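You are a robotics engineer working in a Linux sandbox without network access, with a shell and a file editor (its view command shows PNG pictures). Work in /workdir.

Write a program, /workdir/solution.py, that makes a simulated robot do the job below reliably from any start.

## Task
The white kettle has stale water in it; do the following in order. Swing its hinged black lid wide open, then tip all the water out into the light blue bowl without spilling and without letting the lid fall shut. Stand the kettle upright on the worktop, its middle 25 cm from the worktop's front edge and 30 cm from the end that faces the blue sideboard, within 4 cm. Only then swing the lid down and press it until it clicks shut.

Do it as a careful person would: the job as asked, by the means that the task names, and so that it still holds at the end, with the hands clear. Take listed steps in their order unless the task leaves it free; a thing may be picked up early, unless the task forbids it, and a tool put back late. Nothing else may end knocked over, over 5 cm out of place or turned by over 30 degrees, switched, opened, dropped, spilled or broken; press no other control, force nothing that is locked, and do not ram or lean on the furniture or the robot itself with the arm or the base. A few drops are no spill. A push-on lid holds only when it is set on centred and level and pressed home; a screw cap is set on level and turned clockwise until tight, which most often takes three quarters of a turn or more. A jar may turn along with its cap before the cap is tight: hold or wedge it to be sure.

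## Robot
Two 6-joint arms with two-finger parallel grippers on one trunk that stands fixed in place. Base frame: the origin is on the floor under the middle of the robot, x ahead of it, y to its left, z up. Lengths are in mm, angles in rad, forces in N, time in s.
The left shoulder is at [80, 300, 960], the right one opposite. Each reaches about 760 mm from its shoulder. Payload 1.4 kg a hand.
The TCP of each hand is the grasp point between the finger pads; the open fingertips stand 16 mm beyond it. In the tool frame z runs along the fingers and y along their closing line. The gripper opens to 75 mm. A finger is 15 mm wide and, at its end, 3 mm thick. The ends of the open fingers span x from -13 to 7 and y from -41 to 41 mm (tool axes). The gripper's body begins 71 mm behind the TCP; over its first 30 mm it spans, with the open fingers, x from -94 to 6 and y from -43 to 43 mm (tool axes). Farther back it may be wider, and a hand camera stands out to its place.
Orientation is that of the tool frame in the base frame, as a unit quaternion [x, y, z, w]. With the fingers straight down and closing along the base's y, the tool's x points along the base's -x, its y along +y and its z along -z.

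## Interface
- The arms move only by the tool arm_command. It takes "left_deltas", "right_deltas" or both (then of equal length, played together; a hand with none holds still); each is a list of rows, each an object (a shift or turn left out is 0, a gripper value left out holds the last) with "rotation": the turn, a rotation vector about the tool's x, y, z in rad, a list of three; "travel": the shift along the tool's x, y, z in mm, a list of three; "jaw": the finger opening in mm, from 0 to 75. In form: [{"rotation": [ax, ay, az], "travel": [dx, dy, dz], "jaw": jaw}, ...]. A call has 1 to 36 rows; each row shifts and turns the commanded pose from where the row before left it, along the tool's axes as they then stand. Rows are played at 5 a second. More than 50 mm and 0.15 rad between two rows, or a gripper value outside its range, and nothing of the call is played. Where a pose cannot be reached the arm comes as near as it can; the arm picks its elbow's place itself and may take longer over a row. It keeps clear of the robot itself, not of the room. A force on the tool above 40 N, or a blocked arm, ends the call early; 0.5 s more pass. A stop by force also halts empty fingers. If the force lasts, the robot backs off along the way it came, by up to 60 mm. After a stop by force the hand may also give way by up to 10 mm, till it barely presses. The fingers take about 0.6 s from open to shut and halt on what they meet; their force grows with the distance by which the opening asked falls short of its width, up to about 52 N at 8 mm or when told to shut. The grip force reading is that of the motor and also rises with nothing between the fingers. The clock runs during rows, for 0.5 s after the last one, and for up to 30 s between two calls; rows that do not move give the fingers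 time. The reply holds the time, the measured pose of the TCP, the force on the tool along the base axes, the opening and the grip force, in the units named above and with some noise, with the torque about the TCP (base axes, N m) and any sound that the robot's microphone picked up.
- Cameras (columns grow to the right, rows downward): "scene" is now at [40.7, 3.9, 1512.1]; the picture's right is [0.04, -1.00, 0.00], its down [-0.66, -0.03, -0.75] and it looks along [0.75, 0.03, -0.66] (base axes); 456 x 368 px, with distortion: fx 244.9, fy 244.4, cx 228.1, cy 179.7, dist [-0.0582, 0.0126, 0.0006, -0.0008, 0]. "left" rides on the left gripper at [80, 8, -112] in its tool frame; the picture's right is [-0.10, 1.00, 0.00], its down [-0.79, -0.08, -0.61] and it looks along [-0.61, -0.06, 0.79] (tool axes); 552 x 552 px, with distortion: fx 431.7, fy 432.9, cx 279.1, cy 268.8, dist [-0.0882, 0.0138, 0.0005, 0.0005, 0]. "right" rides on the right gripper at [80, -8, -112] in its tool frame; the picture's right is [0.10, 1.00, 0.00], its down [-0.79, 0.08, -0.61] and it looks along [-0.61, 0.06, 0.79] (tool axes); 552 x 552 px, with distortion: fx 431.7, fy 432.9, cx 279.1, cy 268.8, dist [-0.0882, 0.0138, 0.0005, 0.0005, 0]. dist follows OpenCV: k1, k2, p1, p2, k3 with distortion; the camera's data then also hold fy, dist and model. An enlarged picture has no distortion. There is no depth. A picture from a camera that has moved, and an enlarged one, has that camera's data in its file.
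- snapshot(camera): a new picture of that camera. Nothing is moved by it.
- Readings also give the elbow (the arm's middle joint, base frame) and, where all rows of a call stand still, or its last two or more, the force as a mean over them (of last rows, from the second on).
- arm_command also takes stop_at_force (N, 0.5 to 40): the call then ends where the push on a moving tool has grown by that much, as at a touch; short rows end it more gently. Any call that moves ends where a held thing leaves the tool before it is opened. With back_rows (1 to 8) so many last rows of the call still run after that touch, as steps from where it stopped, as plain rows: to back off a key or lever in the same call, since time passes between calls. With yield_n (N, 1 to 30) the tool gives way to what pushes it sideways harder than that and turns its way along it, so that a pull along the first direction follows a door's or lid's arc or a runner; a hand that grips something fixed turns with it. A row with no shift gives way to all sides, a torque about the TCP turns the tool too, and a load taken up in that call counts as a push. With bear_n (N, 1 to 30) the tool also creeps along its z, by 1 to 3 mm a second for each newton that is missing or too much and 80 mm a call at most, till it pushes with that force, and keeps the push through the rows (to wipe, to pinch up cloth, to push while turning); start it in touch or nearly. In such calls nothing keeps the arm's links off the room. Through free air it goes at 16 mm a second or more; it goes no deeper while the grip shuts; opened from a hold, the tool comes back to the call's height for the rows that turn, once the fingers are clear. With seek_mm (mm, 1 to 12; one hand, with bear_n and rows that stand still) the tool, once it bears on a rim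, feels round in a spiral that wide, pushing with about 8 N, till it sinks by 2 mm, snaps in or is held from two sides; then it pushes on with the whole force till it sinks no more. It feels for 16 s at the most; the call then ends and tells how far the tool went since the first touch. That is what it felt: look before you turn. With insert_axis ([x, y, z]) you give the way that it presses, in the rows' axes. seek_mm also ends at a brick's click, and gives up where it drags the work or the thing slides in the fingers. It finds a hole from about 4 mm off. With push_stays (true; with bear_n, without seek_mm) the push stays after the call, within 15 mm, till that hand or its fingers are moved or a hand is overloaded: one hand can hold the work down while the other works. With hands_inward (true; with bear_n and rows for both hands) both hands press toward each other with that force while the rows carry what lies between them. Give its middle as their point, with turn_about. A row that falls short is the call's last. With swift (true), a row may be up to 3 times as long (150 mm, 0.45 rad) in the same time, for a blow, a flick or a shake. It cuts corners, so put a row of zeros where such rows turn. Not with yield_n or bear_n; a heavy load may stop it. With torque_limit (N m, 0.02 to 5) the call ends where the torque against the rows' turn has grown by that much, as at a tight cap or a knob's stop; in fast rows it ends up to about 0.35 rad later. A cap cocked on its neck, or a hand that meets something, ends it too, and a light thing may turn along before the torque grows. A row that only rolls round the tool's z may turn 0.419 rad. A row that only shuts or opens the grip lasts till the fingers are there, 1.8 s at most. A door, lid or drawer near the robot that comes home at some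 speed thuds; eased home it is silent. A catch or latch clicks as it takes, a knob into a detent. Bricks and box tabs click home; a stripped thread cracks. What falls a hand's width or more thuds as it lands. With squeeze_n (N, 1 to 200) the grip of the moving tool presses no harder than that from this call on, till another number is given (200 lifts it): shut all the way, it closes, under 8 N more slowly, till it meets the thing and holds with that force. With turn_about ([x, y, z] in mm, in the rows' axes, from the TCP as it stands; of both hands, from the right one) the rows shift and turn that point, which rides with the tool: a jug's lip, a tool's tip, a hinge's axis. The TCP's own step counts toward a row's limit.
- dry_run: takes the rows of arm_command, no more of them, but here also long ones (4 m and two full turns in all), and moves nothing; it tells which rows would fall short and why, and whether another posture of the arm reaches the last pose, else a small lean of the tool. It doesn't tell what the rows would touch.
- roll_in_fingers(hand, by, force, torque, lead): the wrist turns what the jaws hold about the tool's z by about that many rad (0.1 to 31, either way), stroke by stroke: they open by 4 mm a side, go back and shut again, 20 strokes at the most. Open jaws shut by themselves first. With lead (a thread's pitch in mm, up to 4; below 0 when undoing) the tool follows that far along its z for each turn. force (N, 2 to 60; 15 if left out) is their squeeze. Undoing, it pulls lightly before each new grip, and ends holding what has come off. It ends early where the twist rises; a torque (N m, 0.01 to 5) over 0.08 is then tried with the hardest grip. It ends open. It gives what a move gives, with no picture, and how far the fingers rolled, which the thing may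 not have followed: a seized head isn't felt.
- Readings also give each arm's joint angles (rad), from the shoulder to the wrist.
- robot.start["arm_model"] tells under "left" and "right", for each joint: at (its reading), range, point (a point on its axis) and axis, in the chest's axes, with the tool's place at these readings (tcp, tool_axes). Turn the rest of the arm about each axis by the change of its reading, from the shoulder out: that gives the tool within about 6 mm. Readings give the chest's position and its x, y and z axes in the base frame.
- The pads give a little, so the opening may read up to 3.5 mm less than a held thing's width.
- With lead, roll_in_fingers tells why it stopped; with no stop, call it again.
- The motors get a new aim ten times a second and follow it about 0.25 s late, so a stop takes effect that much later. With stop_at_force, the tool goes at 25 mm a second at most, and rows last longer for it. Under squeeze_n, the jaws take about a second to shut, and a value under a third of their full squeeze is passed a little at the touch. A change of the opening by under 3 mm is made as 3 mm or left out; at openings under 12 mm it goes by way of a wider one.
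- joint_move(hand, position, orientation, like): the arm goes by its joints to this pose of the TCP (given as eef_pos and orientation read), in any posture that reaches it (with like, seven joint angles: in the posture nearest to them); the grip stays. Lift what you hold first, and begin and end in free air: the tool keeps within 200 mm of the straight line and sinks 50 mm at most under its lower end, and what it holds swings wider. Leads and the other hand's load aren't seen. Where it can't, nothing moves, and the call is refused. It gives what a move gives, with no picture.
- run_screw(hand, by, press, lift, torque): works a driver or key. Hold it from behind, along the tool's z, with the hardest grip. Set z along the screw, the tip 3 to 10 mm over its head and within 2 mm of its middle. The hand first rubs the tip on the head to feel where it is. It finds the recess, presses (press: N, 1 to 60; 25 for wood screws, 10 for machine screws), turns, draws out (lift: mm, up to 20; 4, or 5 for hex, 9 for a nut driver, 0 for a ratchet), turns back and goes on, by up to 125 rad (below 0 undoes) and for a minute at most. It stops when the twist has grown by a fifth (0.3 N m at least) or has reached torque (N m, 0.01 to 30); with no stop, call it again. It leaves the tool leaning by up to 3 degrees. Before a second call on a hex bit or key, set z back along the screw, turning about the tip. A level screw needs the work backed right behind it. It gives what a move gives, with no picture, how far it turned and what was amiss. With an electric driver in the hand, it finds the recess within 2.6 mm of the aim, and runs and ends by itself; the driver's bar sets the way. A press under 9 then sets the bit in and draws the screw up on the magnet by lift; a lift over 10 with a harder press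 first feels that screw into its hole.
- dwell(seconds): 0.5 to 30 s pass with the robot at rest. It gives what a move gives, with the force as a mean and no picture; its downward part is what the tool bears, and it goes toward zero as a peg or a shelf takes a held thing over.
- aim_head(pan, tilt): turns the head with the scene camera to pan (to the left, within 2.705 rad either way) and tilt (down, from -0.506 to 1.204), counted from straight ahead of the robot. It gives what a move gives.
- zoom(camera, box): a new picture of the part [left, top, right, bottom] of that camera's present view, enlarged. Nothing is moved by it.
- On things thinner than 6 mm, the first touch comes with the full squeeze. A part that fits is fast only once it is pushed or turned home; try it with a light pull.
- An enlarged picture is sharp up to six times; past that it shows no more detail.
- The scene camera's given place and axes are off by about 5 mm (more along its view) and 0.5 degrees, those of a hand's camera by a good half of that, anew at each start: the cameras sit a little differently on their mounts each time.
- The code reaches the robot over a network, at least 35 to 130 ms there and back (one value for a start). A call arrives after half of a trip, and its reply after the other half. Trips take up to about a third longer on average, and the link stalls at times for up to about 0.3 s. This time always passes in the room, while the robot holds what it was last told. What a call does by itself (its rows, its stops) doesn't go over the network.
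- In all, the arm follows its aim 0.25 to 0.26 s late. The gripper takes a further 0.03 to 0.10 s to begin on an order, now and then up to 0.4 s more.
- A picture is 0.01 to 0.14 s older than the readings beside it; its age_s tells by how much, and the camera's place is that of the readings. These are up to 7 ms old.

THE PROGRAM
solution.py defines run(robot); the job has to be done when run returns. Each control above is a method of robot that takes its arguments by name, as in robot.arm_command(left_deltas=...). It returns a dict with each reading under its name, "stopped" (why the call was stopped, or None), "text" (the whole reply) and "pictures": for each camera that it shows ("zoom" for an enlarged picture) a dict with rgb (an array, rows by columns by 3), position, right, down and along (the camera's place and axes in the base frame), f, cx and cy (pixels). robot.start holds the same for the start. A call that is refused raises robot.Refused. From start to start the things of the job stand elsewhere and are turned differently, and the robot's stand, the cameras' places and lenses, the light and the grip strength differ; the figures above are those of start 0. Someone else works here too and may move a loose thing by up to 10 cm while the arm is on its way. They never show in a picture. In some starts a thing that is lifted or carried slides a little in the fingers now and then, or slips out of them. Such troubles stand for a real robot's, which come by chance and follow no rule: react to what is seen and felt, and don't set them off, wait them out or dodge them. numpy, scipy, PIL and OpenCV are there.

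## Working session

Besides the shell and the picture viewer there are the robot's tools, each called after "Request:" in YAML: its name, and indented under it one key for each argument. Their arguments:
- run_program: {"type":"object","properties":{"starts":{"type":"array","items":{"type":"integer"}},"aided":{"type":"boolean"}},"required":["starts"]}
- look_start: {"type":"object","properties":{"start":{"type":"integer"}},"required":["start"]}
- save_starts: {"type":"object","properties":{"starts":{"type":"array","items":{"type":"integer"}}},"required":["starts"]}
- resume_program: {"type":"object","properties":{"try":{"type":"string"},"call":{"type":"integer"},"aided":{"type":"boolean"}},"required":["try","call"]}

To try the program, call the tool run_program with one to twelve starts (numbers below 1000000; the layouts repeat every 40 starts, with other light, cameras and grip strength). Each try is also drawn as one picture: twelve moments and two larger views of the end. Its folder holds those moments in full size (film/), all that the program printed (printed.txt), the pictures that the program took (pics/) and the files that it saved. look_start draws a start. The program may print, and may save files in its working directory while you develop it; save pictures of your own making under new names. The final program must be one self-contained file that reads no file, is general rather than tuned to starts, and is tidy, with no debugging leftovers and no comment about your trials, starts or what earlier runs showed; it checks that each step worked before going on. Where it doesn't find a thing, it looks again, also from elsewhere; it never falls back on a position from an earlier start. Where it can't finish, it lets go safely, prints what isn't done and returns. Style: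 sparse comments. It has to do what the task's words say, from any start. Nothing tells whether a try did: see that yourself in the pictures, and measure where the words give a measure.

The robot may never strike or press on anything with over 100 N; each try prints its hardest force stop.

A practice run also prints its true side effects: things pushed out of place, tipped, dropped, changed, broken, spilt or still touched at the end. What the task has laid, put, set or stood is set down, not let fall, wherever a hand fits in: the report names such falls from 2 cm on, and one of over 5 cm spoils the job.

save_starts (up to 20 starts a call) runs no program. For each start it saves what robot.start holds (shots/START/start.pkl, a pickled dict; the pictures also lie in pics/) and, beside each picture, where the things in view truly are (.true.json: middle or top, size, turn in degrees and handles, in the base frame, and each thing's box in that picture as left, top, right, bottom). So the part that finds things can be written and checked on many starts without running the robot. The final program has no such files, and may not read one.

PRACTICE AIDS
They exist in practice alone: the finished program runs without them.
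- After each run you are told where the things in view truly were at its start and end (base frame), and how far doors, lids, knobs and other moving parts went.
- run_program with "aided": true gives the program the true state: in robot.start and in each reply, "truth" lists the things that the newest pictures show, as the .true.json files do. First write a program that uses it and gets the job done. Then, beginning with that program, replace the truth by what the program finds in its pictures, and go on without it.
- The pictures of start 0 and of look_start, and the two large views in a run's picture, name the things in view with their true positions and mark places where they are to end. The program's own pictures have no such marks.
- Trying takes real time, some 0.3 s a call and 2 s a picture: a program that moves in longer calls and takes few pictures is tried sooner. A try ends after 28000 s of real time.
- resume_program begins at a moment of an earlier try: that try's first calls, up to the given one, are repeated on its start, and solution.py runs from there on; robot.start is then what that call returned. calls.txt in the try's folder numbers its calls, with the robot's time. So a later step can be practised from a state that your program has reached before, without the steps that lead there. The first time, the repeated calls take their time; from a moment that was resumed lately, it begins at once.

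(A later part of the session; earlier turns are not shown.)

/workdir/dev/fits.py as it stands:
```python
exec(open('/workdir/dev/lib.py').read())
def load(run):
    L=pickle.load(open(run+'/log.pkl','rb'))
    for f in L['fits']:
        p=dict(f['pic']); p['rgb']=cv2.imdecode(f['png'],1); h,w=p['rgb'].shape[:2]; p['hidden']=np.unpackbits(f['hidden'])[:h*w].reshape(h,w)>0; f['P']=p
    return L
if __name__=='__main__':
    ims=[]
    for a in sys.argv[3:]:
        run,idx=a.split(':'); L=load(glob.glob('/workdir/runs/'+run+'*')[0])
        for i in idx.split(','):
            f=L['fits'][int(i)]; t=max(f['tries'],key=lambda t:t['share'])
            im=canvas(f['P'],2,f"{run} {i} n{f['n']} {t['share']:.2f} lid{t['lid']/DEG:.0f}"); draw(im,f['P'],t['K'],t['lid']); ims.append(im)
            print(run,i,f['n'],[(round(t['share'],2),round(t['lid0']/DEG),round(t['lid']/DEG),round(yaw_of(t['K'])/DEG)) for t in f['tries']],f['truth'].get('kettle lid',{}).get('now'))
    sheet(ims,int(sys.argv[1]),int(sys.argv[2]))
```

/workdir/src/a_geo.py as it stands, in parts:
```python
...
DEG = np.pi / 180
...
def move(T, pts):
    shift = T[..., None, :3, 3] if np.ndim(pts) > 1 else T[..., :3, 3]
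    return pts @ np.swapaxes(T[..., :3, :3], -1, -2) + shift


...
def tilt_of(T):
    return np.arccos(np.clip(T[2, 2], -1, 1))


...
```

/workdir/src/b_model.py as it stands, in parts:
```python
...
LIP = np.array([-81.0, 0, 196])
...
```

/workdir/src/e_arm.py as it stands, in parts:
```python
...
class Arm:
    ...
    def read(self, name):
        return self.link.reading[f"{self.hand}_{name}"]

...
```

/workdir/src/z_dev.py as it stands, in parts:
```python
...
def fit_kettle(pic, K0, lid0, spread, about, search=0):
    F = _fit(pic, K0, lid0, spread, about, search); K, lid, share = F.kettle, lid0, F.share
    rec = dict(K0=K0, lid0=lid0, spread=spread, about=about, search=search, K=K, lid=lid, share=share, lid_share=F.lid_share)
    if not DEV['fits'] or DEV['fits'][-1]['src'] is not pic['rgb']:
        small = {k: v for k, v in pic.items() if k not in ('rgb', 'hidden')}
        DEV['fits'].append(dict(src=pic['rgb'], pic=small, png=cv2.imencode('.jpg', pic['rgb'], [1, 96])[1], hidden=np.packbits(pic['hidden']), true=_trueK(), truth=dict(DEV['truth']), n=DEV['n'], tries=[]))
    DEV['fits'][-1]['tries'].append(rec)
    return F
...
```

```bash
cd /workdir && cat dev/mkset.py; cat dev/calib.py; cat > /tmp/h6.py <<'E'
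exec(open('/workdir/dev/fits.py').read().split("if __name__")[0])
for r in sys.argv[1:]:
    L=load(glob.glob('/workdir/runs/'+r+'*')[0])
    for i,f in enumerate(L['fits']):
        t=f['tries'][0]
        if t['search'] not in (15,45): continue
        b=max(f['tries'],key=lambda t:t['share']); T=f['true']
        F=fit_kettle(f['P'],T,t['lid'],t['spread'],t['about'],15)
        e=lambda K:f"{(move(K,LIP)-move(T,LIP)).round()} {np.degrees(Rotation.from_matrix(K[:3,:3]@T[:3,:3].T).as_rotvec()).round()}"
        print(r,i,'tilt',round(tilt_of(T)/DEG),'logged %.2f'%b['share'],e(b['K']),' from true %.2f'%F.share,e(F.kettle))
E
python3 /tmp/h6.py 025_start13
```

```text
exec(open('/workdir/dev/fits.py').read().split('if __name')[0])
import time
runs=[r for r in sorted(glob.glob('runs/0*')) if int(r[5:8])>=16 and os.path.exists(r+'/log.pkl')]
S=[]
for r in runs:
    L=load(r); seen=[]
    for i,f in enumerate(L['fits']):
        t=f['tries'][0]
        key=(t['search'],tuple(np.round(np.array(f['P']['position'])/4)),tuple(np.round(t['K0'][:3,3]/4)),round(t['lid0']),f['truth'].get('kettle lid',{}).get('now'))
        if key in seen: continue
        seen.append(key); f.pop('png'); f['run']=r[5:]; f['i']=i; S.append(f)
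pickle.dump(S,open('/tmp/set.pkl','wb'))
for f in S:
    t=f['tries'][0]
    if t['search'] in (51,12,0): print(f['run'],f['i'],t['search'],round(t['lid0']/DEG),f['truth'].get('kettle lid',{}).get('now'),round(max(x['share'] for x in f['tries']),2), move(np.linalg.inv(t['K']),np.array(f['P']['position'])).round())
exec(open('/workdir/dev/lib.py').read())
from scipy.spatial import cKDTree
S=pickle.load(open('/tmp/set.pkl','rb')); rng=np.random.default_rng(0)
P0=dict(R=58.8,cut=42.1,zc=208.9,drop=7.5,ex=2.0,zb=195,kr=11.2,k0=219.5,k1=225.5,k2=227.5,sr=4.6,s1=216,hz0=176,hx1=120.9,hz1=181.7,hx2=128.1,hz2=45.8,hz3=35,blur=21,tr=11.4,rr=78,rz=15.3)
def build(p):
    global HANDLE,PARTS
    H=rounded([[52,0,p['hz0']],[p['hx1'],0,p['hz1']],[p['hx2'],0,p['hz2']],[66,0,p['hz3']]],0.25,p['blur'])
    HANDLE=H[np.linspace(0,len(H)-1,49).astype(int)]
    a=np.linspace(0,2*np.pi,25)[:,None]; across=np.cross(Y,unit(np.gradient(HANDLE,axis=0)))
    handle=HANDLE[:,None]+p['tr']*(np.cos(a)*across[:,None]+np.sin(a)*Y)
    dome=[[p['R']*u,p['zc']-p['drop']*u**p['ex']] for u in np.linspace(1,0.01,8)]
    lid=revolved(rounded([[53,p['zb']],[p['R'],p['zb']]]+dome,1.5,1.2))
    lid[...,:2]*=np.minimum(1,p['cut']/p['R']/np.maximum(-np.cos(np.linspace(0,2*np.pi,73)),0.01))[:,None]
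    knob=revolved(rounded([[p['sr'],207],[p['sr'],p['s1']],[p['kr'],p['k0']],[p['kr'],p['k1']],[0.1,p['k2']]],0.7,1.5),25)
    ring=revolved(rounded([[73,0],[p['rr'],0],[p['rr'],15.3]],1.5,1))
    PARTS={"handle":with_normals(handle),"lid":with_normals(lid),"knob":with_normals(knob+KNOB*X),"ring":with_normals(ring)}
def depth_in(pts,lid,_d=depth_in):
    b,h,pl=_d(pts,lid); return b,h+1,pl+2
def geom(pic,K,lid):
    pts,normals,tangents,names=outline(K,lid,pic['position']); uv=project(pic,move(K,pts))
    n=unit((project(pic,move(K,pts+tangents))-uv)[:,::-1]*[1,-1]); n*=np.sign(((project(pic,move(K,pts+normals))-uv)*n).sum(1,keepdims=True))
    return pts,uv,n,names
build(P0); V=[]; seen={}
for f in S:
    t=f['tries'][0]; tl=f['truth']['kettle lid']['now']; t=max(f['tries'],key=lambda t:t['share'])
    if t['search']==15: continue
    if t['search'] and abs(t['lid0']/DEG-tl)>20: continue
    key=(f['run'],t['search'],round(tl),tuple(np.round(move(np.linalg.inv(t['K']),np.array(f['P']['position']))[:1]/30)))
    if key in seen: continue
    seen[key]=1; K1=t['K']; c=move(K1,KNOB); lid=max(tl,0)*DEG; fits=[]
    for k in range(10 if t['search'] else 1):
        R=rot(rng.normal(size=3)*0.03*(k>0),1); K0=pose(R,c-R@c+unit(c-f['P']['position'])*rng.normal()*9*(k>0))@K1
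        fits.append(fit_kettle(f['P'],K0,lid,[20]*3+[0.1]*3+[0.001],c,12) if t['search'] else fit_kettle(f['P'],K0,lid,[9]*3+[0.01]*2+[0.1,0.001],c,0))
    F=max(fits,key=lambda F:F.share); V.append(dict(f=f,pic=f['P'],im=lightness(f['P']),K=F.kettle,lid=lid,hand=t['search']>0,K1=K1,share=F.share))
print(len(V),np.round([v['share'] for v in V],2))
p=dict(P0); keys=[k for k in P0 if k not in('rz','zb')]; sig=np.array([0.5 if k=='ex' else 2.0 for k in keys]); h=sig*0.25
for it in range(7):
    build(p)
    for v in V:
        pts,uv,n,names=geom(v['pic'],v['K'],v['lid']); d,st=find_edges(v['im'],uv,n,5 if it<3 else 3); ok=(st>0.3)&(names!='seam')
        v['t']=(uv+n*d[:,None])[ok]; v['n']=n[ok]; v['names']=names[ok]
    def res(v,K):
        pts,uv,n,names=geom(v['pic'],K,v['lid']); j=cKDTree(np.c_[uv,n*10]).query(np.c_[v['t'],v['n']*10])[1]
        return ((uv[j]-v['t'])*unit(n[j]+v['n'])).sum(1),pts[j]
    A=np.diag(1/sig**2); b=np.array([(p[k]-P0[k]) for k in keys])/sig**2; store=[]
    for v in V: v['r'],v['pts']=res(v,v['K']); v['J']=[]
    for k,hk in zip(keys,h):
        rr=[]
        for s in (1,-1):
            build({**p,k:p[k]+s*hk}); rr.append([res(v,v['K'])[0] for v in V])
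        for v,a_,b_ in zip(V,*rr): v['J'].append(np.clip((a_-b_)/2/hk,-6,6))
    build(p)
    for v in V:
        c=move(v['K'],KNOB); W=move(v['K'],v['pts']); uv=project(v['pic'],W)
        Jp=np.column_stack([((project(v['pic'],W+1e-3*e)-uv)*v['n']).sum(1)/1e-3 for e in np.eye(3)]+[((project(v['pic'],W+1e-5*np.cross(e,W-c))-uv)*v['n']).sum(1)/1e-5 for e in np.eye(3)])
        w=1/(1+(v['r']/(2.0 if it<3 else 1.2))**2)**2/2; Jm=np.array(v['J']).T
        ref=v['K1'] if v['hand'] else v['f']['true']; x=np.r_[c-move(ref,KNOB),Rotation.from_matrix(v['K'][:3,:3]@ref[:3,:3].T).as_rotvec()]
        pr=1/np.array([40]*3+[0.08]*3 if v['hand'] else [7]*3+[0.015]*3)**2
        App=Jp.T@(Jp*w[:,None])+np.diag(pr); bp=Jp.T@(w*v['r'])+pr*x; Apm=Jp.T@(Jm*w[:,None])
        A+=Jm.T@(Jm*w[:,None])-Apm.T@np.linalg.solve(App,Apm); b+=Jm.T@(w*v['r'])-Apm.T@np.linalg.solve(App,bp); store.append((App,bp,Apm,c))
    dm=-np.linalg.solve(A,b)
    for k,d in zip(keys,dm): p[k]+=d
    for v,(App,bp,Apm,c) in zip(V,store):
        dx=-np.linalg.solve(App,bp+Apm@dm); R=rot(dx[3:],1); v['K']=pose(R,c-R@c+dx[:3])@v['K']
    print(it,'med',[round(float(np.median(abs(np.concatenate([v['r'] for v in V if v['hand']==hh])))),2) for hh in (True,False)],{k:round(float(p[k]),1) for k in keys},flush=True)
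build(p); ims=[]
for v in V:
    ref=v['f']['tries'][0]['K0'] if v['hand'] else v['f']['true']; kn=lambda K: move(K,KNOB); ray=unit(kn(ref)-v['pic']['position'])
    print(v['f']['run'],v['f']['i'],v['hand'],'d ray %.1f'%((kn(v['K'])-kn(ref))@ray),'knob',kn(v['K']).round(),'true',kn(v['f']['true']).round(),'med %.2f'%np.median(abs(v['r'])))
    if (v['f']['run'],v['f']['i']) in [('021_start7',1),('021_start7',2),('021_start0',7),('021_start0',8),('021_start0',2),('021_start0',5),('021_start63',2),('021_start13',2),('021_start13',5),('016_start21',2)]:
        im=canvas(v['pic'],3,f"{v['f']['run']} {v['f']['i']}"); draw(im,v['pic'],v['K'],v['lid']); ims.append(im[:750])
sheet(ims,2,w=900)
025_start13 9 tilt 2 logged 0.67 [-14.   0.  12.] [ 0. -3.  1.]  from true 0.69 [-3. -0.  3.] [ 0. -1.  1.]
025_start13 10 tilt 6 logged 0.63 [-21.   2.  16.] [-0. -5.  2.]  from true 0.70 [-1.  0.  1.] [-0. -1.  0.]
025_start13 11 tilt 6 logged 0.66 [-26.   5.  18.] [ 0. -6.  4.]  from true 0.77 [-1.  1.  1.] [ 0. -1.  1.]
025_start13 12 tilt 18 logged 0.68 [-13.  10.   2.] [-2. -3.  4.]  from true 0.69 [ 1.  2. -0.] [-0. -0.  1.]
025_start13 13 tilt 38 logged 0.62 [-9.  8.  3.] [-1. -1.  2.]  from true 0.69 [4. 1. 0.] [-0. -1. -1.]
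025_start13 14 tilt 55 logged 0.66 [-3.  4.  2.] [-0. -1.  1.]  from true 0.65 [ 1.  2. -0.] [ 0. -0.  0.]
025_start13 15 tilt 71 logged 0.72 [-1.  7.  4.] [ 1. -1.  2.]  from true 0.72 [2. 4. 1.] [ 1. -1.  1.]
025_start13 16 tilt 82 logged 0.80 [-2.  7.  1.] [ 1. -0.  1.]  from true 0.80 [-2.  6. -0.] [1. 1. 1.]
025_start13 17 tilt 92 logged 0.84 [2. 4. 1.] [ 1. -0.  1.]  from true 0.83 [3. 2. 1.] [ 0. -1.  0.]
025_start13 18 tilt 99 logged 0.79 [ 1.  2. -2.] [0. 0. 1.]  from true 0.79 [-2.  3. -1.] [0. 0. 1.]
025_start13 19 tilt 103 logged 0.79 [ 1.  1. -2.] [0. 0. 1.]  from true 0.80 [-2.  3. -1.] [1. 0. 1.]
025_start13 20 tilt 105 logged 0.77 [ 2.  1. -2.] [0. 0. 1.]  from true 0.77 [-1.  4. -0.] [0. 0. 1.]
025_start13 21 tilt 20 logged 0.64 [-7. 10.  7.] [-1. -4. -2.]  from true 0.63 [ 1.  2. -0.] [-0. -0.  1.]
025_start13 22 tilt 6 logged 0.58 [-24.   2.  18.] [ 1. -6.  1.]  from true 0.69 [0. 1. 0.] [ 0. -1. -0.]
025_start13 23 tilt 7 logged 0.61 [-20.   1.  16.] [ 0. -5.  1.]  from true 0.69 [-1. -0.  1.] [ 0. -1.  0.]
025_start13 24 tilt 5 logged 0.65 [-17.   1.  13.] [ 0. -4.  1.]  from true 0.74 [-1. -0.  1.] [ 0. -1.  0.]
025_start13 28 tilt 1 logged 0.69 [-16.   0.  12.] [ 0. -3.  0.]  from true 0.74 [-2. -1.  1.] [ 0. -1. -0.]
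025_start13 29 tilt 3 logged 0.69 [-20.   0.  14.] [ 0. -4.  1.]  from true 0.79 [-1. -1.  1.] [ 1. -1. -0.]
025_start13 30 tilt 3 logged 0.70 [-18.   0.  13.] [ 0. -4.  1.]  from true 0.78 [-1. -1.  1.] [ 1. -1. -0.]
025_start13 31 tilt 4 logged 0.72 [-17.   0.  11.] [ 0. -4.  0.]  from true 0.80 [-1. -0.  0.] [ 0. -1. -0.]
025_start13 32 tilt 4 logged 0.74 [-16.  -0.  11.] [ 0. -4.  0.]  from true 0.78 [-1. -1.  0.] [ 0. -1. -0.]
```

```bash
cd /workdir && ls && cat mk.sh && wc -l src/*.py && cat src/a_geo.py src/b_model.py
```

```text
dev
mk.sh
pics
runs
shots
solution.py
src
start0
view
#!/bin/sh
# mk.sh dev | final
cd /workdir
if [ "$1" = final ]; then cat src/[a-y]_*.py > solution.py; else cat src/[a-z]_*.py > solution.py; fi
python3 -c "import ast;ast.parse(open('solution.py').read())" && wc -l solution.py
  186 src/a_geo.py
  119 src/b_model.py
  223 src/c_vis.py
  207 src/d_plan.py
  140 src/e_arm.py
  325 src/f_job.py
   76 src/z_dev.py
 1276 total
"""Opens the kettle, empties it into the bowl, stands it on its place and clicks the lid shut.

Lengths are in mm, angles in rad, poses are 4 x 4 matrices in the base frame. The kettle's own
frame has its origin under its axis, z up and x toward the handle.
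"""
import itertools
import time
from collections import namedtuple

import cv2
import numpy as np
from scipy.ndimage import gaussian_filter1d, map_coordinates
from scipy.spatial.transform import Rotation

X, Y, Z = np.eye(3)
DEG = np.pi / 180


class Setback(Exception):
    """A step did not work out; the scene has to be looked at afresh."""


# ---------------------------------------------------------------- geometry

def unit(v):
    return v / (np.linalg.norm(v, axis=-1, keepdims=True) + 1e-9)


def level(angle):
    return np.stack([np.cos(angle), np.sin(angle), 0 * angle], -1)


def rot(axis, angle):
    return Rotation.from_rotvec(np.asarray(axis) * angle).as_matrix()


def pose(R=np.eye(3), p=(0, 0, 0)):
    T = np.eye(4)
    T[:3, :3], T[:3, 3] = R, p
    return T


def move(T, pts):
    shift = T[..., None, :3, 3] if np.ndim(pts) > 1 else T[..., :3, 3]
    return pts @ np.swapaxes(T[..., :3, :3], -1, -2) + shift


def shifted(T, by):
    return pose(p=by) @ T


def backed(T, distance):
    return T @ pose(p=-distance * Z)


def turn_between(A, B):
    return Rotation.from_matrix(A[:3, :3].T @ B[:3, :3]).as_rotvec()


def gap(A, B):
    return np.linalg.norm(B[:3, 3] - A[:3, 3]), np.linalg.norm(turn_between(A, B))


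def blend(A, B, u):
    return pose(A[:3, :3] @ rot(turn_between(A, B), u), A[:3, 3] + (B[:3, 3] - A[:3, 3]) * u)


def eased(n):
    u = np.arange(1, n + 1) / n
    return u * u * (3 - 2 * u)


def wrap(angle):
    return (angle + np.pi) % (2 * np.pi) - np.pi


def yaw_of(T):
    return np.arctan2(T[1, 0], T[0, 0])


def tilt_of(T):
    return np.arccos(np.clip(T[2, 2], -1, 1))


def pointing(azimuth, down):
    """Tool axes with the fingers toward an azimuth, dipped by an angle, the camera below them."""
    return rot(Z, azimuth) @ rot(Y, np.pi / 2 + down)


# ---------------------------------------------------------------- the arms

SIDE = {"left": -1.0, "right": 1.0}
UPPER, FORE, FORE_BEND, WRIST = 264.0, 252.2, 0.2402, 74.0
TCP_OFF = np.array([44.0, 0.0, 166.3])
LIMITS = np.array([[-2.583, 3.019], [-1.536, 2.059], [0.035, 3.054],
                   [-1.536, 1.536], [0.035, 3.107], [-2.059, 2.059]])
GIVE = np.array([0, 0.12, 0.21, 0.8, 0.8, 0.8]) / 1000  # joint sag in rad per mm of the kettle's lever
HAND_BALLS = np.array([[-3, 27, 5, 12], [-3, -27, 5, 12], [-10, 25, -25, 19], [-10, -25, -25, 19],
                       [-20, 22, -55, 27], [-20, -22, -55, 27], [-22, 33, -95, 32], [-22, -33, -95, 32],
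                       [-66, 33, -95, 32], [-66, -33, -95, 32], [-44, 0, -125, 38], [-50, 0, -166, 45],
                       [-95, 0, -166, 38], [30, 0, -112, 13], [55, 0, -112, 13], [80, 0, -112, 20]], float)


def arm_foot(hand):
    return np.array([60, -300 * SIDE[hand], 960.0])


def forward(hand, q):
    s = SIDE[hand]
    pitch = q[1] + q[2] + q[3]
    angles = np.array([np.pi / 2, q[1], q[1] + q[2] - FORE_BEND, pitch])
    links = np.array([20, UPPER, FORE, WRIST])
    wrist = arm_foot(hand) + level(s * q[0]) * (links @ np.sin(angles)) + Z * (links @ np.cos(angles))
    R = rot(Z, s * q[0]) @ rot(Y, pitch) @ rot(X, s * (q[4] - np.pi / 2)) @ rot(Z, s * q[5])
    return pose(R, wrist + R @ TCP_OFF)


def inverse(hand, T):
    """Joint angles and the places of shoulder, elbow and the two wrist joints, for poses [..., 4, 4]."""
    s, R = SIDE[hand], T[..., :3, :3]
    wrist = T[..., :3, 3] - R @ TCP_OFF
    d = wrist - arm_foot(hand)
    azimuth = np.arctan2(d[..., 1], d[..., 0])
    out = level(azimuth)
    ahead, side = (np.einsum("...i,...ij->...j", v, R) for v in (out, np.cross(Z, out)))
    pitch = wrap(np.arctan2(ahead[..., 2], R[..., 2, 2]) - 2) + 2
    r = np.hypot(d[..., 0], d[..., 1]) - 20 - WRIST * np.sin(pitch)
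    h = d[..., 2] - WRIST * np.cos(pitch)
    bend = np.arccos(np.clip((r * r + h * h - UPPER ** 2 - FORE ** 2) / (2 * UPPER * FORE), -1, 1))
    lean = np.arctan2(r, h) - np.arctan2(FORE * np.sin(bend), UPPER + FORE * np.cos(bend))
    q = np.stack([s * azimuth, lean, bend + FORE_BEND, pitch - lean - bend - FORE_BEND,
                  np.pi / 2 - s * np.arcsin(np.clip(side[..., 2], -1, 1)),
                  s * np.arctan2(side[..., 0], side[..., 1])], -1)
    shoulder = arm_foot(hand) + 20 * out
    elbow = shoulder + UPPER * (np.sin(lean)[..., None] * out + np.cos(lean)[..., None] * Z)
    return q, np.stack([shoulder, elbow, shoulder + r[..., None] * out + h[..., None] * Z, wrist], -2)


def sag(hand, T, centre):
    """How far the joints give under the kettle's weight, borne at a point of the tool's frame."""
    q, joints = inverse(hand, T)
    out = level(SIDE[hand] * q[..., 0])
    side, pitch = np.cross(Z, out), q[..., 1:4].sum(-1, keepdims=True)
    axes = np.stack([0 * side, side, side, side, SIDE[hand] * (np.cos(pitch) * out - np.sin(pitch) * Z),
                     SIDE[hand] * T[..., :3, 2]], -2)
    levers = move(T, centre)[..., None, :] - joints[..., [0, 0, 1, 2, 3, 3], :]
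    return GIVE * (np.cross(levers, -Z) * axes).sum(-1)


def arm_balls(hand, T):
    """Centres and radii of balls that cover the hand and the arm."""
    joints = inverse(hand, T)[1]
    along = [joints[..., i, :] * (1 - u) + joints[..., i + 1, :] * u
             for i, n in enumerate((5, 6, 2)) for u in np.arange(n) / n]
    centres = np.concatenate([move(T, HAND_BALLS[:, :3]), np.stack(along, -2)], -2)
    return centres, np.r_[HAND_BALLS[:, 3], np.full(len(along), 44.0)]


def comfort(hand, T, load_at=None):
    """1 or more well within the arm's reach, 0 at a joint's end or with the elbow nearly straight."""
    q = inverse(hand, T)[0]
    slack = (q[..., 2] - FORE_BEND - 0.4) / 0.35
    if load_at is not None:
        q = q - sag(hand, T, load_at)
    return np.minimum(slack, (np.minimum(q - LIMITS[:, 0], LIMITS[:, 1] - q).min(-1) - 0.02) / 0.2)


def straight(A, B):
    return lambda u: blend(A, B, u)


def by_joints(hand, A, B):
    a, b = inverse(hand, A)[0], inverse(hand, B)[0]
    return lambda u: forward(hand, a + (b - a) * u)


def samples(curve, n=13):
    return np.array([curve(u) for u in np.linspace(0, 1, n)])


def length_of(curve):
    """In steps of 16 mm or 3 degrees."""
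    marks = samples(curve)
    return sum(max(distance / 16, turn / (3 * DEG)) for distance, turn in map(gap, marks, marks[1:]))


# ---------------------------------------------------------------- the things

TOP = 910.0
SLAB = 30.0
BOWL = np.array([[45, 0], [66, 17], [80, 40], [88, 65], [90, 82.0]])
BODY = np.array([[78, 0], [78, 30], [61.5, 196.0]])
HINGE = np.array([58.0, 0, 199])
KNOB = np.array([-16.0, 0, 222])
LIP = np.array([-81.0, 0, 196])
SWITCH = np.array([52.0, -97, 22])
BAR = np.array([123.8, 0, 120])
WEIGHT_AT = np.array([8.0, 0, 75])
MIDDLE = np.array([14.0, 0, 0])
OPEN = 82 * DEG
THICK = 22.5  # of the handle, and of the knob


def rounded(points, step, blur):
    points = np.asarray(points, float)
    s = np.r_[0, np.cumsum(np.linalg.norm(np.diff(points, axis=0), axis=1))]
    t = np.linspace(0, s[-1], int(s[-1] / step) + 2)
    return gaussian_filter1d(np.column_stack([np.interp(t, s, c) for c in points.T]), blur / step, axis=0, mode="nearest")


def revolved(profile, n=73):
    return profile[:, None, :1] * level(np.linspace(0, 2 * np.pi, n)) + profile[:, None, 1:] * Z


def with_normals(grid):
    return grid, unit(np.cross(np.gradient(grid, axis=1), np.gradient(grid, axis=0)))


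def black_parts():
    a = np.linspace(0, 2 * np.pi, 25)[:, None]
    across = np.cross(Y, unit(np.gradient(HANDLE, axis=0)))
    handle = HANDLE[:, None] + 11.3 * (np.cos(a) * across[:, None] + np.sin(a) * Y)
    dome = [[58.5 * u, 208.5 - 7 * u * u] for u in np.linspace(1, 0.01, 8)]
    lid = revolved(rounded([[53, 195], [58.5, 195]] + dome, 1.5, 1.2))
    lid[..., :2] /= np.maximum(-np.cos(np.linspace(0, 2 * np.pi, 73)) * 58.5 / 44.7, 1)[:, None]  # flat at the spout
    knob = revolved(rounded([[5.2, 207], [5.2, 215.7], [11.9, 218.6], [11.9, 225.2], [0.1, 229.3]], 0.7, 1.5), 25)
    ring = revolved(rounded([[73, 0], [78.2, 0], [78.2, 15.3]], 1.5, 1))
    return {"handle": with_normals(handle), "lid": with_normals(lid),
            "knob": with_normals(knob + KNOB * X), "ring": with_normals(ring)}


HANDLE = rounded([[52, 0, 176.6], [118.9, 0, 184.3], [129.4, 0, 47.7], [66, 0, 34.5]], 0.25, 21.3)
HANDLE = HANDLE[np.linspace(0, len(HANDLE) - 1, 49).astype(int)]
PARTS = black_parts()
BOWL_SHELL = with_normals(revolved(rounded(BOWL, 2, 5)))
KETTLE_BALLS = np.vstack(
    [np.c_[revolved(np.array([[64, 14], [60, 60], [56, 105], [51, 150], [48, 184]]), 13)[:, 1:].reshape(-1, 3), np.full(60, 15)],
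     np.c_[HANDLE[12:40:4], np.full(7, 13)], [[*SWITCH, 20], [*LIP + 6 * X, 8], [50, 0, 262, 55]]])


def standing(x, y, yaw):
    return pose(rot(Z, yaw), (x, y, TOP))


def swing(angle):
    R = rot(Y, angle)
    return pose(R, HINGE - R @ HINGE)


def depth_in(pts, lid):
    """Rough signed distances of points in the kettle's frame from its body, its handle and its lid."""
    x, y, z = np.moveaxis(pts, -1, 0)
    body = np.maximum(np.hypot(x, y) - np.interp(z, BODY[:, 1], BODY[:, 0]), np.maximum(-z, z - 196))
    path = HANDLE[[0, 10, 14, 18, 31, 35, 39, 48], ::2]
    d, ab = pts[..., None, ::2] - path[:-1], np.diff(path, axis=0)
    t = np.clip((d * ab).sum(-1) / (ab * ab).sum(-1), 0, 1)
    handle = np.hypot(np.linalg.norm(d - t[..., None] * ab, axis=-1).min(-1), y) - 11.3
    x, y, z = np.moveaxis(move(swing(-lid), pts), -1, 0)
    r, k = np.hypot(x, y), np.hypot(x - KNOB[0], y)
    u = np.maximum(r / 58.5, -x / 44.7)
    plate = np.max([50 * (u - 1), 195 - z, z - 208.5 + 7 * np.minimum(u, 1) ** 2], axis=0)
    knob = np.minimum(np.maximum(k - 11, abs(z - 222) - 4), np.maximum(k - 5, abs(z - 212) - 8))
    return body, handle, np.minimum(plate, knob)


def contour(part, eye):
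    """Points and outward normals where a surface turns away from the eye."""
    P, N = part
    facing = (N * (P - eye)).sum(-1)
    pts, normals = [], []
    for a, b in ((np.s_[:-1], np.s_[1:]), (np.s_[:, :-1], np.s_[:, 1:])):
        hit = facing[a] * facing[b] < 0
        w = (facing[a][hit] / (facing[a][hit] - facing[b][hit]))[:, None]
        pts.append(P[a][hit] * (1 - w) + P[b][hit] * w)
        normals.append(N[a][hit] * (1 - w) + N[b][hit] * w)
    pts, normals = np.vstack(pts), np.vstack(normals)
    keep = np.unique(np.round(pts / 3), axis=0, return_index=True)[1]
    return pts[keep], unit(normals[keep])


def outline(K, lid, eye):
    """The visible outline of the kettle's black parts in its frame: points, normals, tangents, names."""
    eye = move(np.linalg.inv(K), eye)
    pts, normals, names = [], [], []
    for name, part in PARTS.items():
        S = swing(lid if name in ("lid", "knob") else 0)
        p, n = contour(part, move(np.linalg.inv(S), eye))
        pts.append(move(S, p))
        normals.append(n @ S[:3, :3].T)
        names += [name] * len(p)
    out = level(np.arange(72) * 5 * DEG)
    seam = out * 78 + 15.3 * Z
    seam = seam[(out * unit(eye - seam)).sum(1) > 0.3]
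    pts, normals = np.vstack(pts + [seam]), np.vstack(normals + [np.tile(Z, (len(seam), 1))])
    names = np.array(names + ["seam"] * len(seam))
    ray, steps = unit(eye - pts), np.arange(-200, 200, 4.0)
    body, handle, plate = depth_in((pts + 2 * normals)[:, None] + ray[:, None] * steps[:, None], lid)
    hit = np.minimum(body, np.minimum(handle, plate)) < -0.3
    nearest = len(steps) - 1 - np.argmax(hit[:, ::-1], axis=1)
    on_white = (body[np.arange(len(pts)), nearest] < -0.3) | (names == "seam")
    seen = (~hit.any(1) | on_white & (steps[nearest] < 6)) & (depth_in(pts, lid)[0] > -1.5)
    tangents = unit(np.cross(normals, np.where((names == "seam")[:, None], pts * [1, 1, 0], ray)))
    return pts[seen], normals[seen], tangents[seen], names[seen]
```

```bash
cd /workdir && cat src/c_vis.py
```

```text
# ---------------------------------------------------------------- seeing

Fit = namedtuple("Fit", "share lid_share kettle")


def project(pic, pts):
    d = pts - np.asarray(pic["position"])
    depth = np.maximum(d @ pic["along"], 1.0)
    x, y = d @ pic["right"] / depth, d @ pic["down"] / depth
    if pic.get("dist") is not None:
        k1, k2, p1, p2, k3 = pic["dist"]
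        r2 = x * x + y * y
        g = 1 + r2 * (k1 + r2 * (k2 + r2 * k3))
        x, y = x * g + 2 * p1 * x * y + p2 * (r2 + 2 * x * x), y * g + p1 * (r2 + 2 * y * y) + 2 * p2 * x * y
    return np.stack([pic["f"] * x + pic["cx"], pic.get("fy", pic["f"]) * y + pic["cy"]], -1)


def sample(image, uv):
    return map_coordinates(image, [uv[..., 1], uv[..., 0]], order=1, cval=np.nan)


def masked(pic, image):
    return np.where(pic["hidden"], np.nan, image) if "hidden" in pic else image


def blurred(pic):
    return cv2.GaussianBlur(pic["rgb"].astype(np.float32), (0, 0), 0.8)


def lightness(pic):
    return masked(pic, np.log(blurred(pic).max(2) + 25))


def hide(pic, centres, radii):
    """Marks what these balls cover in the picture as not to be used."""
    mask = pic.get("hidden", np.zeros(pic["rgb"].shape[:2], bool)).astype(np.uint8)
    depths = (centres - pic["position"]) @ pic["along"]
    for (u, v), radius, depth in zip(project(pic, centres), radii, depths):
        if depth > 100 and max(abs(u), abs(v)) < 5000:
            cv2.circle(mask, (int(u), int(v)), int(pic["f"] * radius / depth), 1, -1)
    pic["hidden"] = mask > 0


def hide_fingers(pic, tool, opening):
    mask = np.zeros(pic["rgb"].shape[:2], np.uint8)
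    finger = np.array([[x, opening / 2 + y, z] for z, back, out in ((16, -6, 3), (-10, -16, 11), (-62, -45, 28))
                       for x in (back, 7) for y in (0, out)])
    body = np.array(list(itertools.product((-94, 7), (-70, 70), (-68, -110))))
    for corners in (finger, finger * [1, -1, 1], body):
        uv = np.clip(project(pic, move(tool, corners)), -2000, 2000)
        cv2.fillConvexPoly(mask, cv2.convexHull(uv.astype(np.int32)), 1)
    pic["hidden"] = cv2.dilate(mask, np.ones((17, 17), np.uint8)) > 0


def mean_seen(values, axis=-1):
    """Mean in which unseen samples count for a little less than nothing was found there."""
    seen = np.isfinite(values)
    return np.nansum(values, axis) / (0.7 * seen.sum(axis) + 0.3 * seen.shape[axis])


def flat_grid(xs, ys):
    return np.stack(np.meshgrid(xs, ys, [TOP], indexing="ij"), -1).reshape(-1, 3)


def find_worktop(pic):
    """The frame of the worktop's front corner by the sideboard (x to the back, y off its end), and its score."""
    light = lightness(pic)

    def drop(pts, outward, scale):
        step = sample(light, project(pic, pts - 4 * outward)) - sample(light, project(pic, pts + 4 * outward))
        return np.tanh(step / scale)

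    along = np.arange(-350, 330, 6.0)[:, None]
    xs, slants = np.arange(330, 640, 1.0), np.arange(-8, 8.1, 0.5) * DEG
    fronts = []
    for back in level(slants):
        edge = xs[:, None, None] * X + along * np.cross(Z, back) + TOP * Z
        fronts.append(mean_seen(drop(edge, -back, 0.15) + drop(edge - SLAB * Z, -back, 0.15)) / 2)
    i, j = np.unravel_index(np.argmax(fronts), np.shape(fronts))
    front = pose(rot(Z, slants[i]), (xs[j], 0, TOP))
    middle = move(front, flat_grid(range(10, 200, 10), range(-150, 250, 10)) - TOP * Z)
    ys, outward = np.arange(200, 700, 1.0), front[:3, 1]
    edge = move(front, ys[:, None, None] * Y + np.arange(10, 330, 5.0)[:, None] * X)
    shade = sample(light, project(pic, edge - 8 * outward)) - np.nanmedian(sample(light, project(pic, middle)))
    ends = mean_seen(drop(edge, outward, 0.4) * (abs(shade) < 0.45))
    return front @ pose(p=ys[np.argmax(ends)] * Y), min(fronts[i][j], ends.max())


def blueness(pic):
    """Near 1 on the bowl's light blue, near 0 on everything else."""
    rgb = blurred(pic) + 4
    grey = rgb[rgb.min(2) > np.percentile(rgb.min(2), 55)]
    r, g, b = np.moveaxis(np.log(rgb / np.median(grey, axis=0)), -1, 0)
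    blue = np.clip((b - r) / 0.3, 0, 1)
    return masked(pic, blue * np.clip(((g - r) / np.maximum(b - r, 0.1) - 0.4) / 0.15, 0, 1) * np.clip((g + 1.0) / 0.3, 0, 1))


def bowl_outline(place, eye):
    out = level(np.arange(72) * 5 * DEG)
    rim = BOWL[-1, 0] * out + BOWL[-1, 1] * Z
    far = (out * unit(eye - place - rim)).sum(1) < 0.1
    pts, normals = contour(BOWL_SHELL, eye - place)
    return np.vstack([rim[far], pts]), np.vstack([out[far], normals])


def find_bowl(pic, places):
    """The best of the places for the bowl, refined, and how well it fits (0 to 1)."""
    blue, eye = blueness(pic), np.asarray(pic["position"])
    disc = revolved(np.array([[20, 82], [50, 82], [75, 82.0]]), 17).reshape(-1, 3)
    place = places[np.argmax(mean_seen(sample(blue, project(pic, places[:, None] + disc))))]
    for reach, step, band in ((36, 4, 8), (6, 1, 3)):
        pts, normals = bowl_outline(place, eye)
        offsets = np.arange(-reach, reach + 1, step)
        near = flat_grid(place[0] + offsets, place[1] + offsets)
        inner, outer = (sample(blue, project(pic, near[:, None] + pts + s * band * normals)) for s in (-1, 1))
        scores = mean_seen(inner - outer)
        place = near[np.argmax(scores)]
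    return place, scores.max()


def kettle_spots(pic, places, count=3):
    """The places that look most like a white body between a dark top and a dark foot."""
    light = lightness(pic)
    light = np.clip((light - np.nanpercentile(light, 75) + 0.55) / 0.35, -1, 1)
    toward = np.arctan2(*(np.asarray(pic["position"]) - places).T[1::-1])[:, None]

    def shade(radius, height, spread):
        pts = places[:, None] + radius * level(toward + np.linspace(-spread, spread, 11)) + height * Z
        return mean_seen(sample(light, project(pic, pts)))

    white = shade(66, 160, 1) + shade(71, 100, 1) + shade(77, 45, 1) + shade(98, 0, 1)
    scores = white / 2 - shade(42, 200, 2.8) - shade(20, 200, 2.8) - shade(78, 7, 1)
    spots = []
    for _ in range(count):
        spots.append(places[np.argmax(scores)])
        scores[np.linalg.norm(places - spots[-1], axis=1) < 60] = -9
    return spots


def contrast(image, pic, pts, normals, offsets, band):
    inner, outer = (sample(image, project(pic, offsets[:, None] + pts + s * band * normals)) for s in (-1, 1))
    return mean_seen(np.clip(outer - inner, -0.5, 0.5))


def guess_kettle(pic, spot):
    """Coarse poses and lid angles for a kettle near the spot, the likeliest first."""
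    image, guesses = lightness(pic), []
    offsets = flat_grid(range(-20, 21, 4), range(-20, 21, 4)) - TOP * Z
    for yaw, lid in itertools.product(np.arange(24) * 15 * DEG, (0, OPEN)):
        K = standing(*spot[:2], yaw)
        pts, normals, _, _ = outline(K, lid, pic["position"])
        scores = contrast(image, pic, move(K, pts), normals @ K[:3, :3].T, offsets, 5) * len(pts) ** 0.3
        guesses.append((scores.max(), shifted(K, offsets[np.argmax(scores)]), lid))
    return [guess[1:] for guess in sorted(guesses, key=lambda guess: -guess[0])]


def find_edges(image, uv, n, reach):
    """The offset along n of the best dark-to-light edge at each point, and its strength."""
    s = np.arange(-reach - 2, reach + 2.1, 0.5)
    v = sample(image, uv[:, None] + n[:, None] * s[:, None])
    s, rows = s[3:-3], np.arange(len(uv))
    rise = np.nan_to_num(v[:, 6:] - v[:, :-6])
    best = np.argmax(np.minimum(rise, 0.5 + 0.3 * rise) * (1 - 0.4 * (s / reach) ** 2), axis=1)
    slope = np.nan_to_num(np.exp(v[:, 5:-1]) - np.exp(v[:, 1:-5]))
    near = abs(np.arange(len(s)) - best[:, None]) <= 3
    peak = np.clip(np.argmax(np.where(near, slope, -1), axis=1), 1, len(s) - 2)
    a, b, c = (slope[rows, peak + i] for i in (-1, 0, 1))
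    return s[peak] + 0.5 * np.clip(0.5 * (a - c) / np.minimum(a - 2 * b + c, -1e-6), -1, 1), rise[rows, best]


def match_outline(image, uv, n, search):
    """Offsets that shift, turn and scale an outline in the picture onto dark-to-light edges."""
    rarity = ((n @ n.T > 0.95).sum(1) + 3.0) ** -0.6
    g = np.arange(-search, search + 1, 3.0)
    shifts, spokes = np.stack(np.meshgrid(g, g), -1).reshape(-1, 1, 2), uv - uv.mean(0)
    best = (-np.inf, 0 * uv)
    for turn, scale in itertools.product(np.linspace(-1, 1, 5) * search / 600, np.linspace(-1, 1, 5) * search / 600):
        offsets = shifts + turn * spokes[:, ::-1] * [1, -1] + scale * spokes
        rise = sample(image, uv + offsets + 3 * n) - sample(image, uv + offsets - 3 * n)
        scores = np.clip(np.nan_to_num(rise), -0.6, 0.6) @ rarity
        best = max(best, (scores.max(), offsets[np.argmax(scores)]), key=lambda match: match[0])
    return best[1]


def fit_kettle(pic, K0, lid, spread, about, search=0):
    """Refines a pose on the picture's edges; tells what share of the outline, and of the lid's, was found.

    spread tells how far off the guess may be, in shift and in turn about the given point.
    search is how many pixels the whole outline may be off in the picture.
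    """
    image, x = lightness(pic), np.zeros(6)

    def placed(y):
        R = rot(y[3:] * spread[3:], 1)
        return pose(R, about - R @ about + y[:3] * spread[:3]) @ K0

    for reach in (12, 8, 5, 3, 3):
        K = placed(x)
        pts, normals, tangents, names = outline(K, lid, pic["position"])
        uv = project(pic, move(K, pts))
        n = unit((project(pic, move(K, pts + tangents)) - uv)[:, ::-1] * [1, -1])
        n *= np.sign(((project(pic, move(K, pts + normals)) - uv) * n).sum(1, keepdims=True))
        offsets = match_outline(image, uv, n, search) if search and reach == 12 else 0 * uv
        d, strength = find_edges(image, uv + offsets, n, reach)
        target, weight = uv + offsets + n * d[:, None], np.clip((strength - 0.12) / 0.3, 0, 1)

        def misses(y):
            return ((project(pic, move(placed(y), pts)) - target) * n).sum(1)

        for i in range(6):
            r = misses(x)
            J = np.column_stack([(misses(x + e * 1e-3) - r) / 1e-3 for e in np.eye(6)])
            w = weight / (1 + (r / (reach / 4 + (abs(offsets).max() + reach) / 4 ** i)) ** 2) ** 2 / 9
            x = x - np.linalg.solve(J.T @ (J * w[:, None]) + np.eye(6), J.T @ (w * r) + x)
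    found, seen = (abs(misses(x)) < 2) & (weight > 0.3), np.isfinite(sample(image, uv))
    hinged = np.isin(names, ("lid", "knob"))
    return Fit(found.sum() / (seen.sum() + 10), found[hinged].sum() / (seen[hinged].sum() + 10), placed(x))


def best_fit(fits):
    return max(fits, key=lambda fit: fit.share)
```

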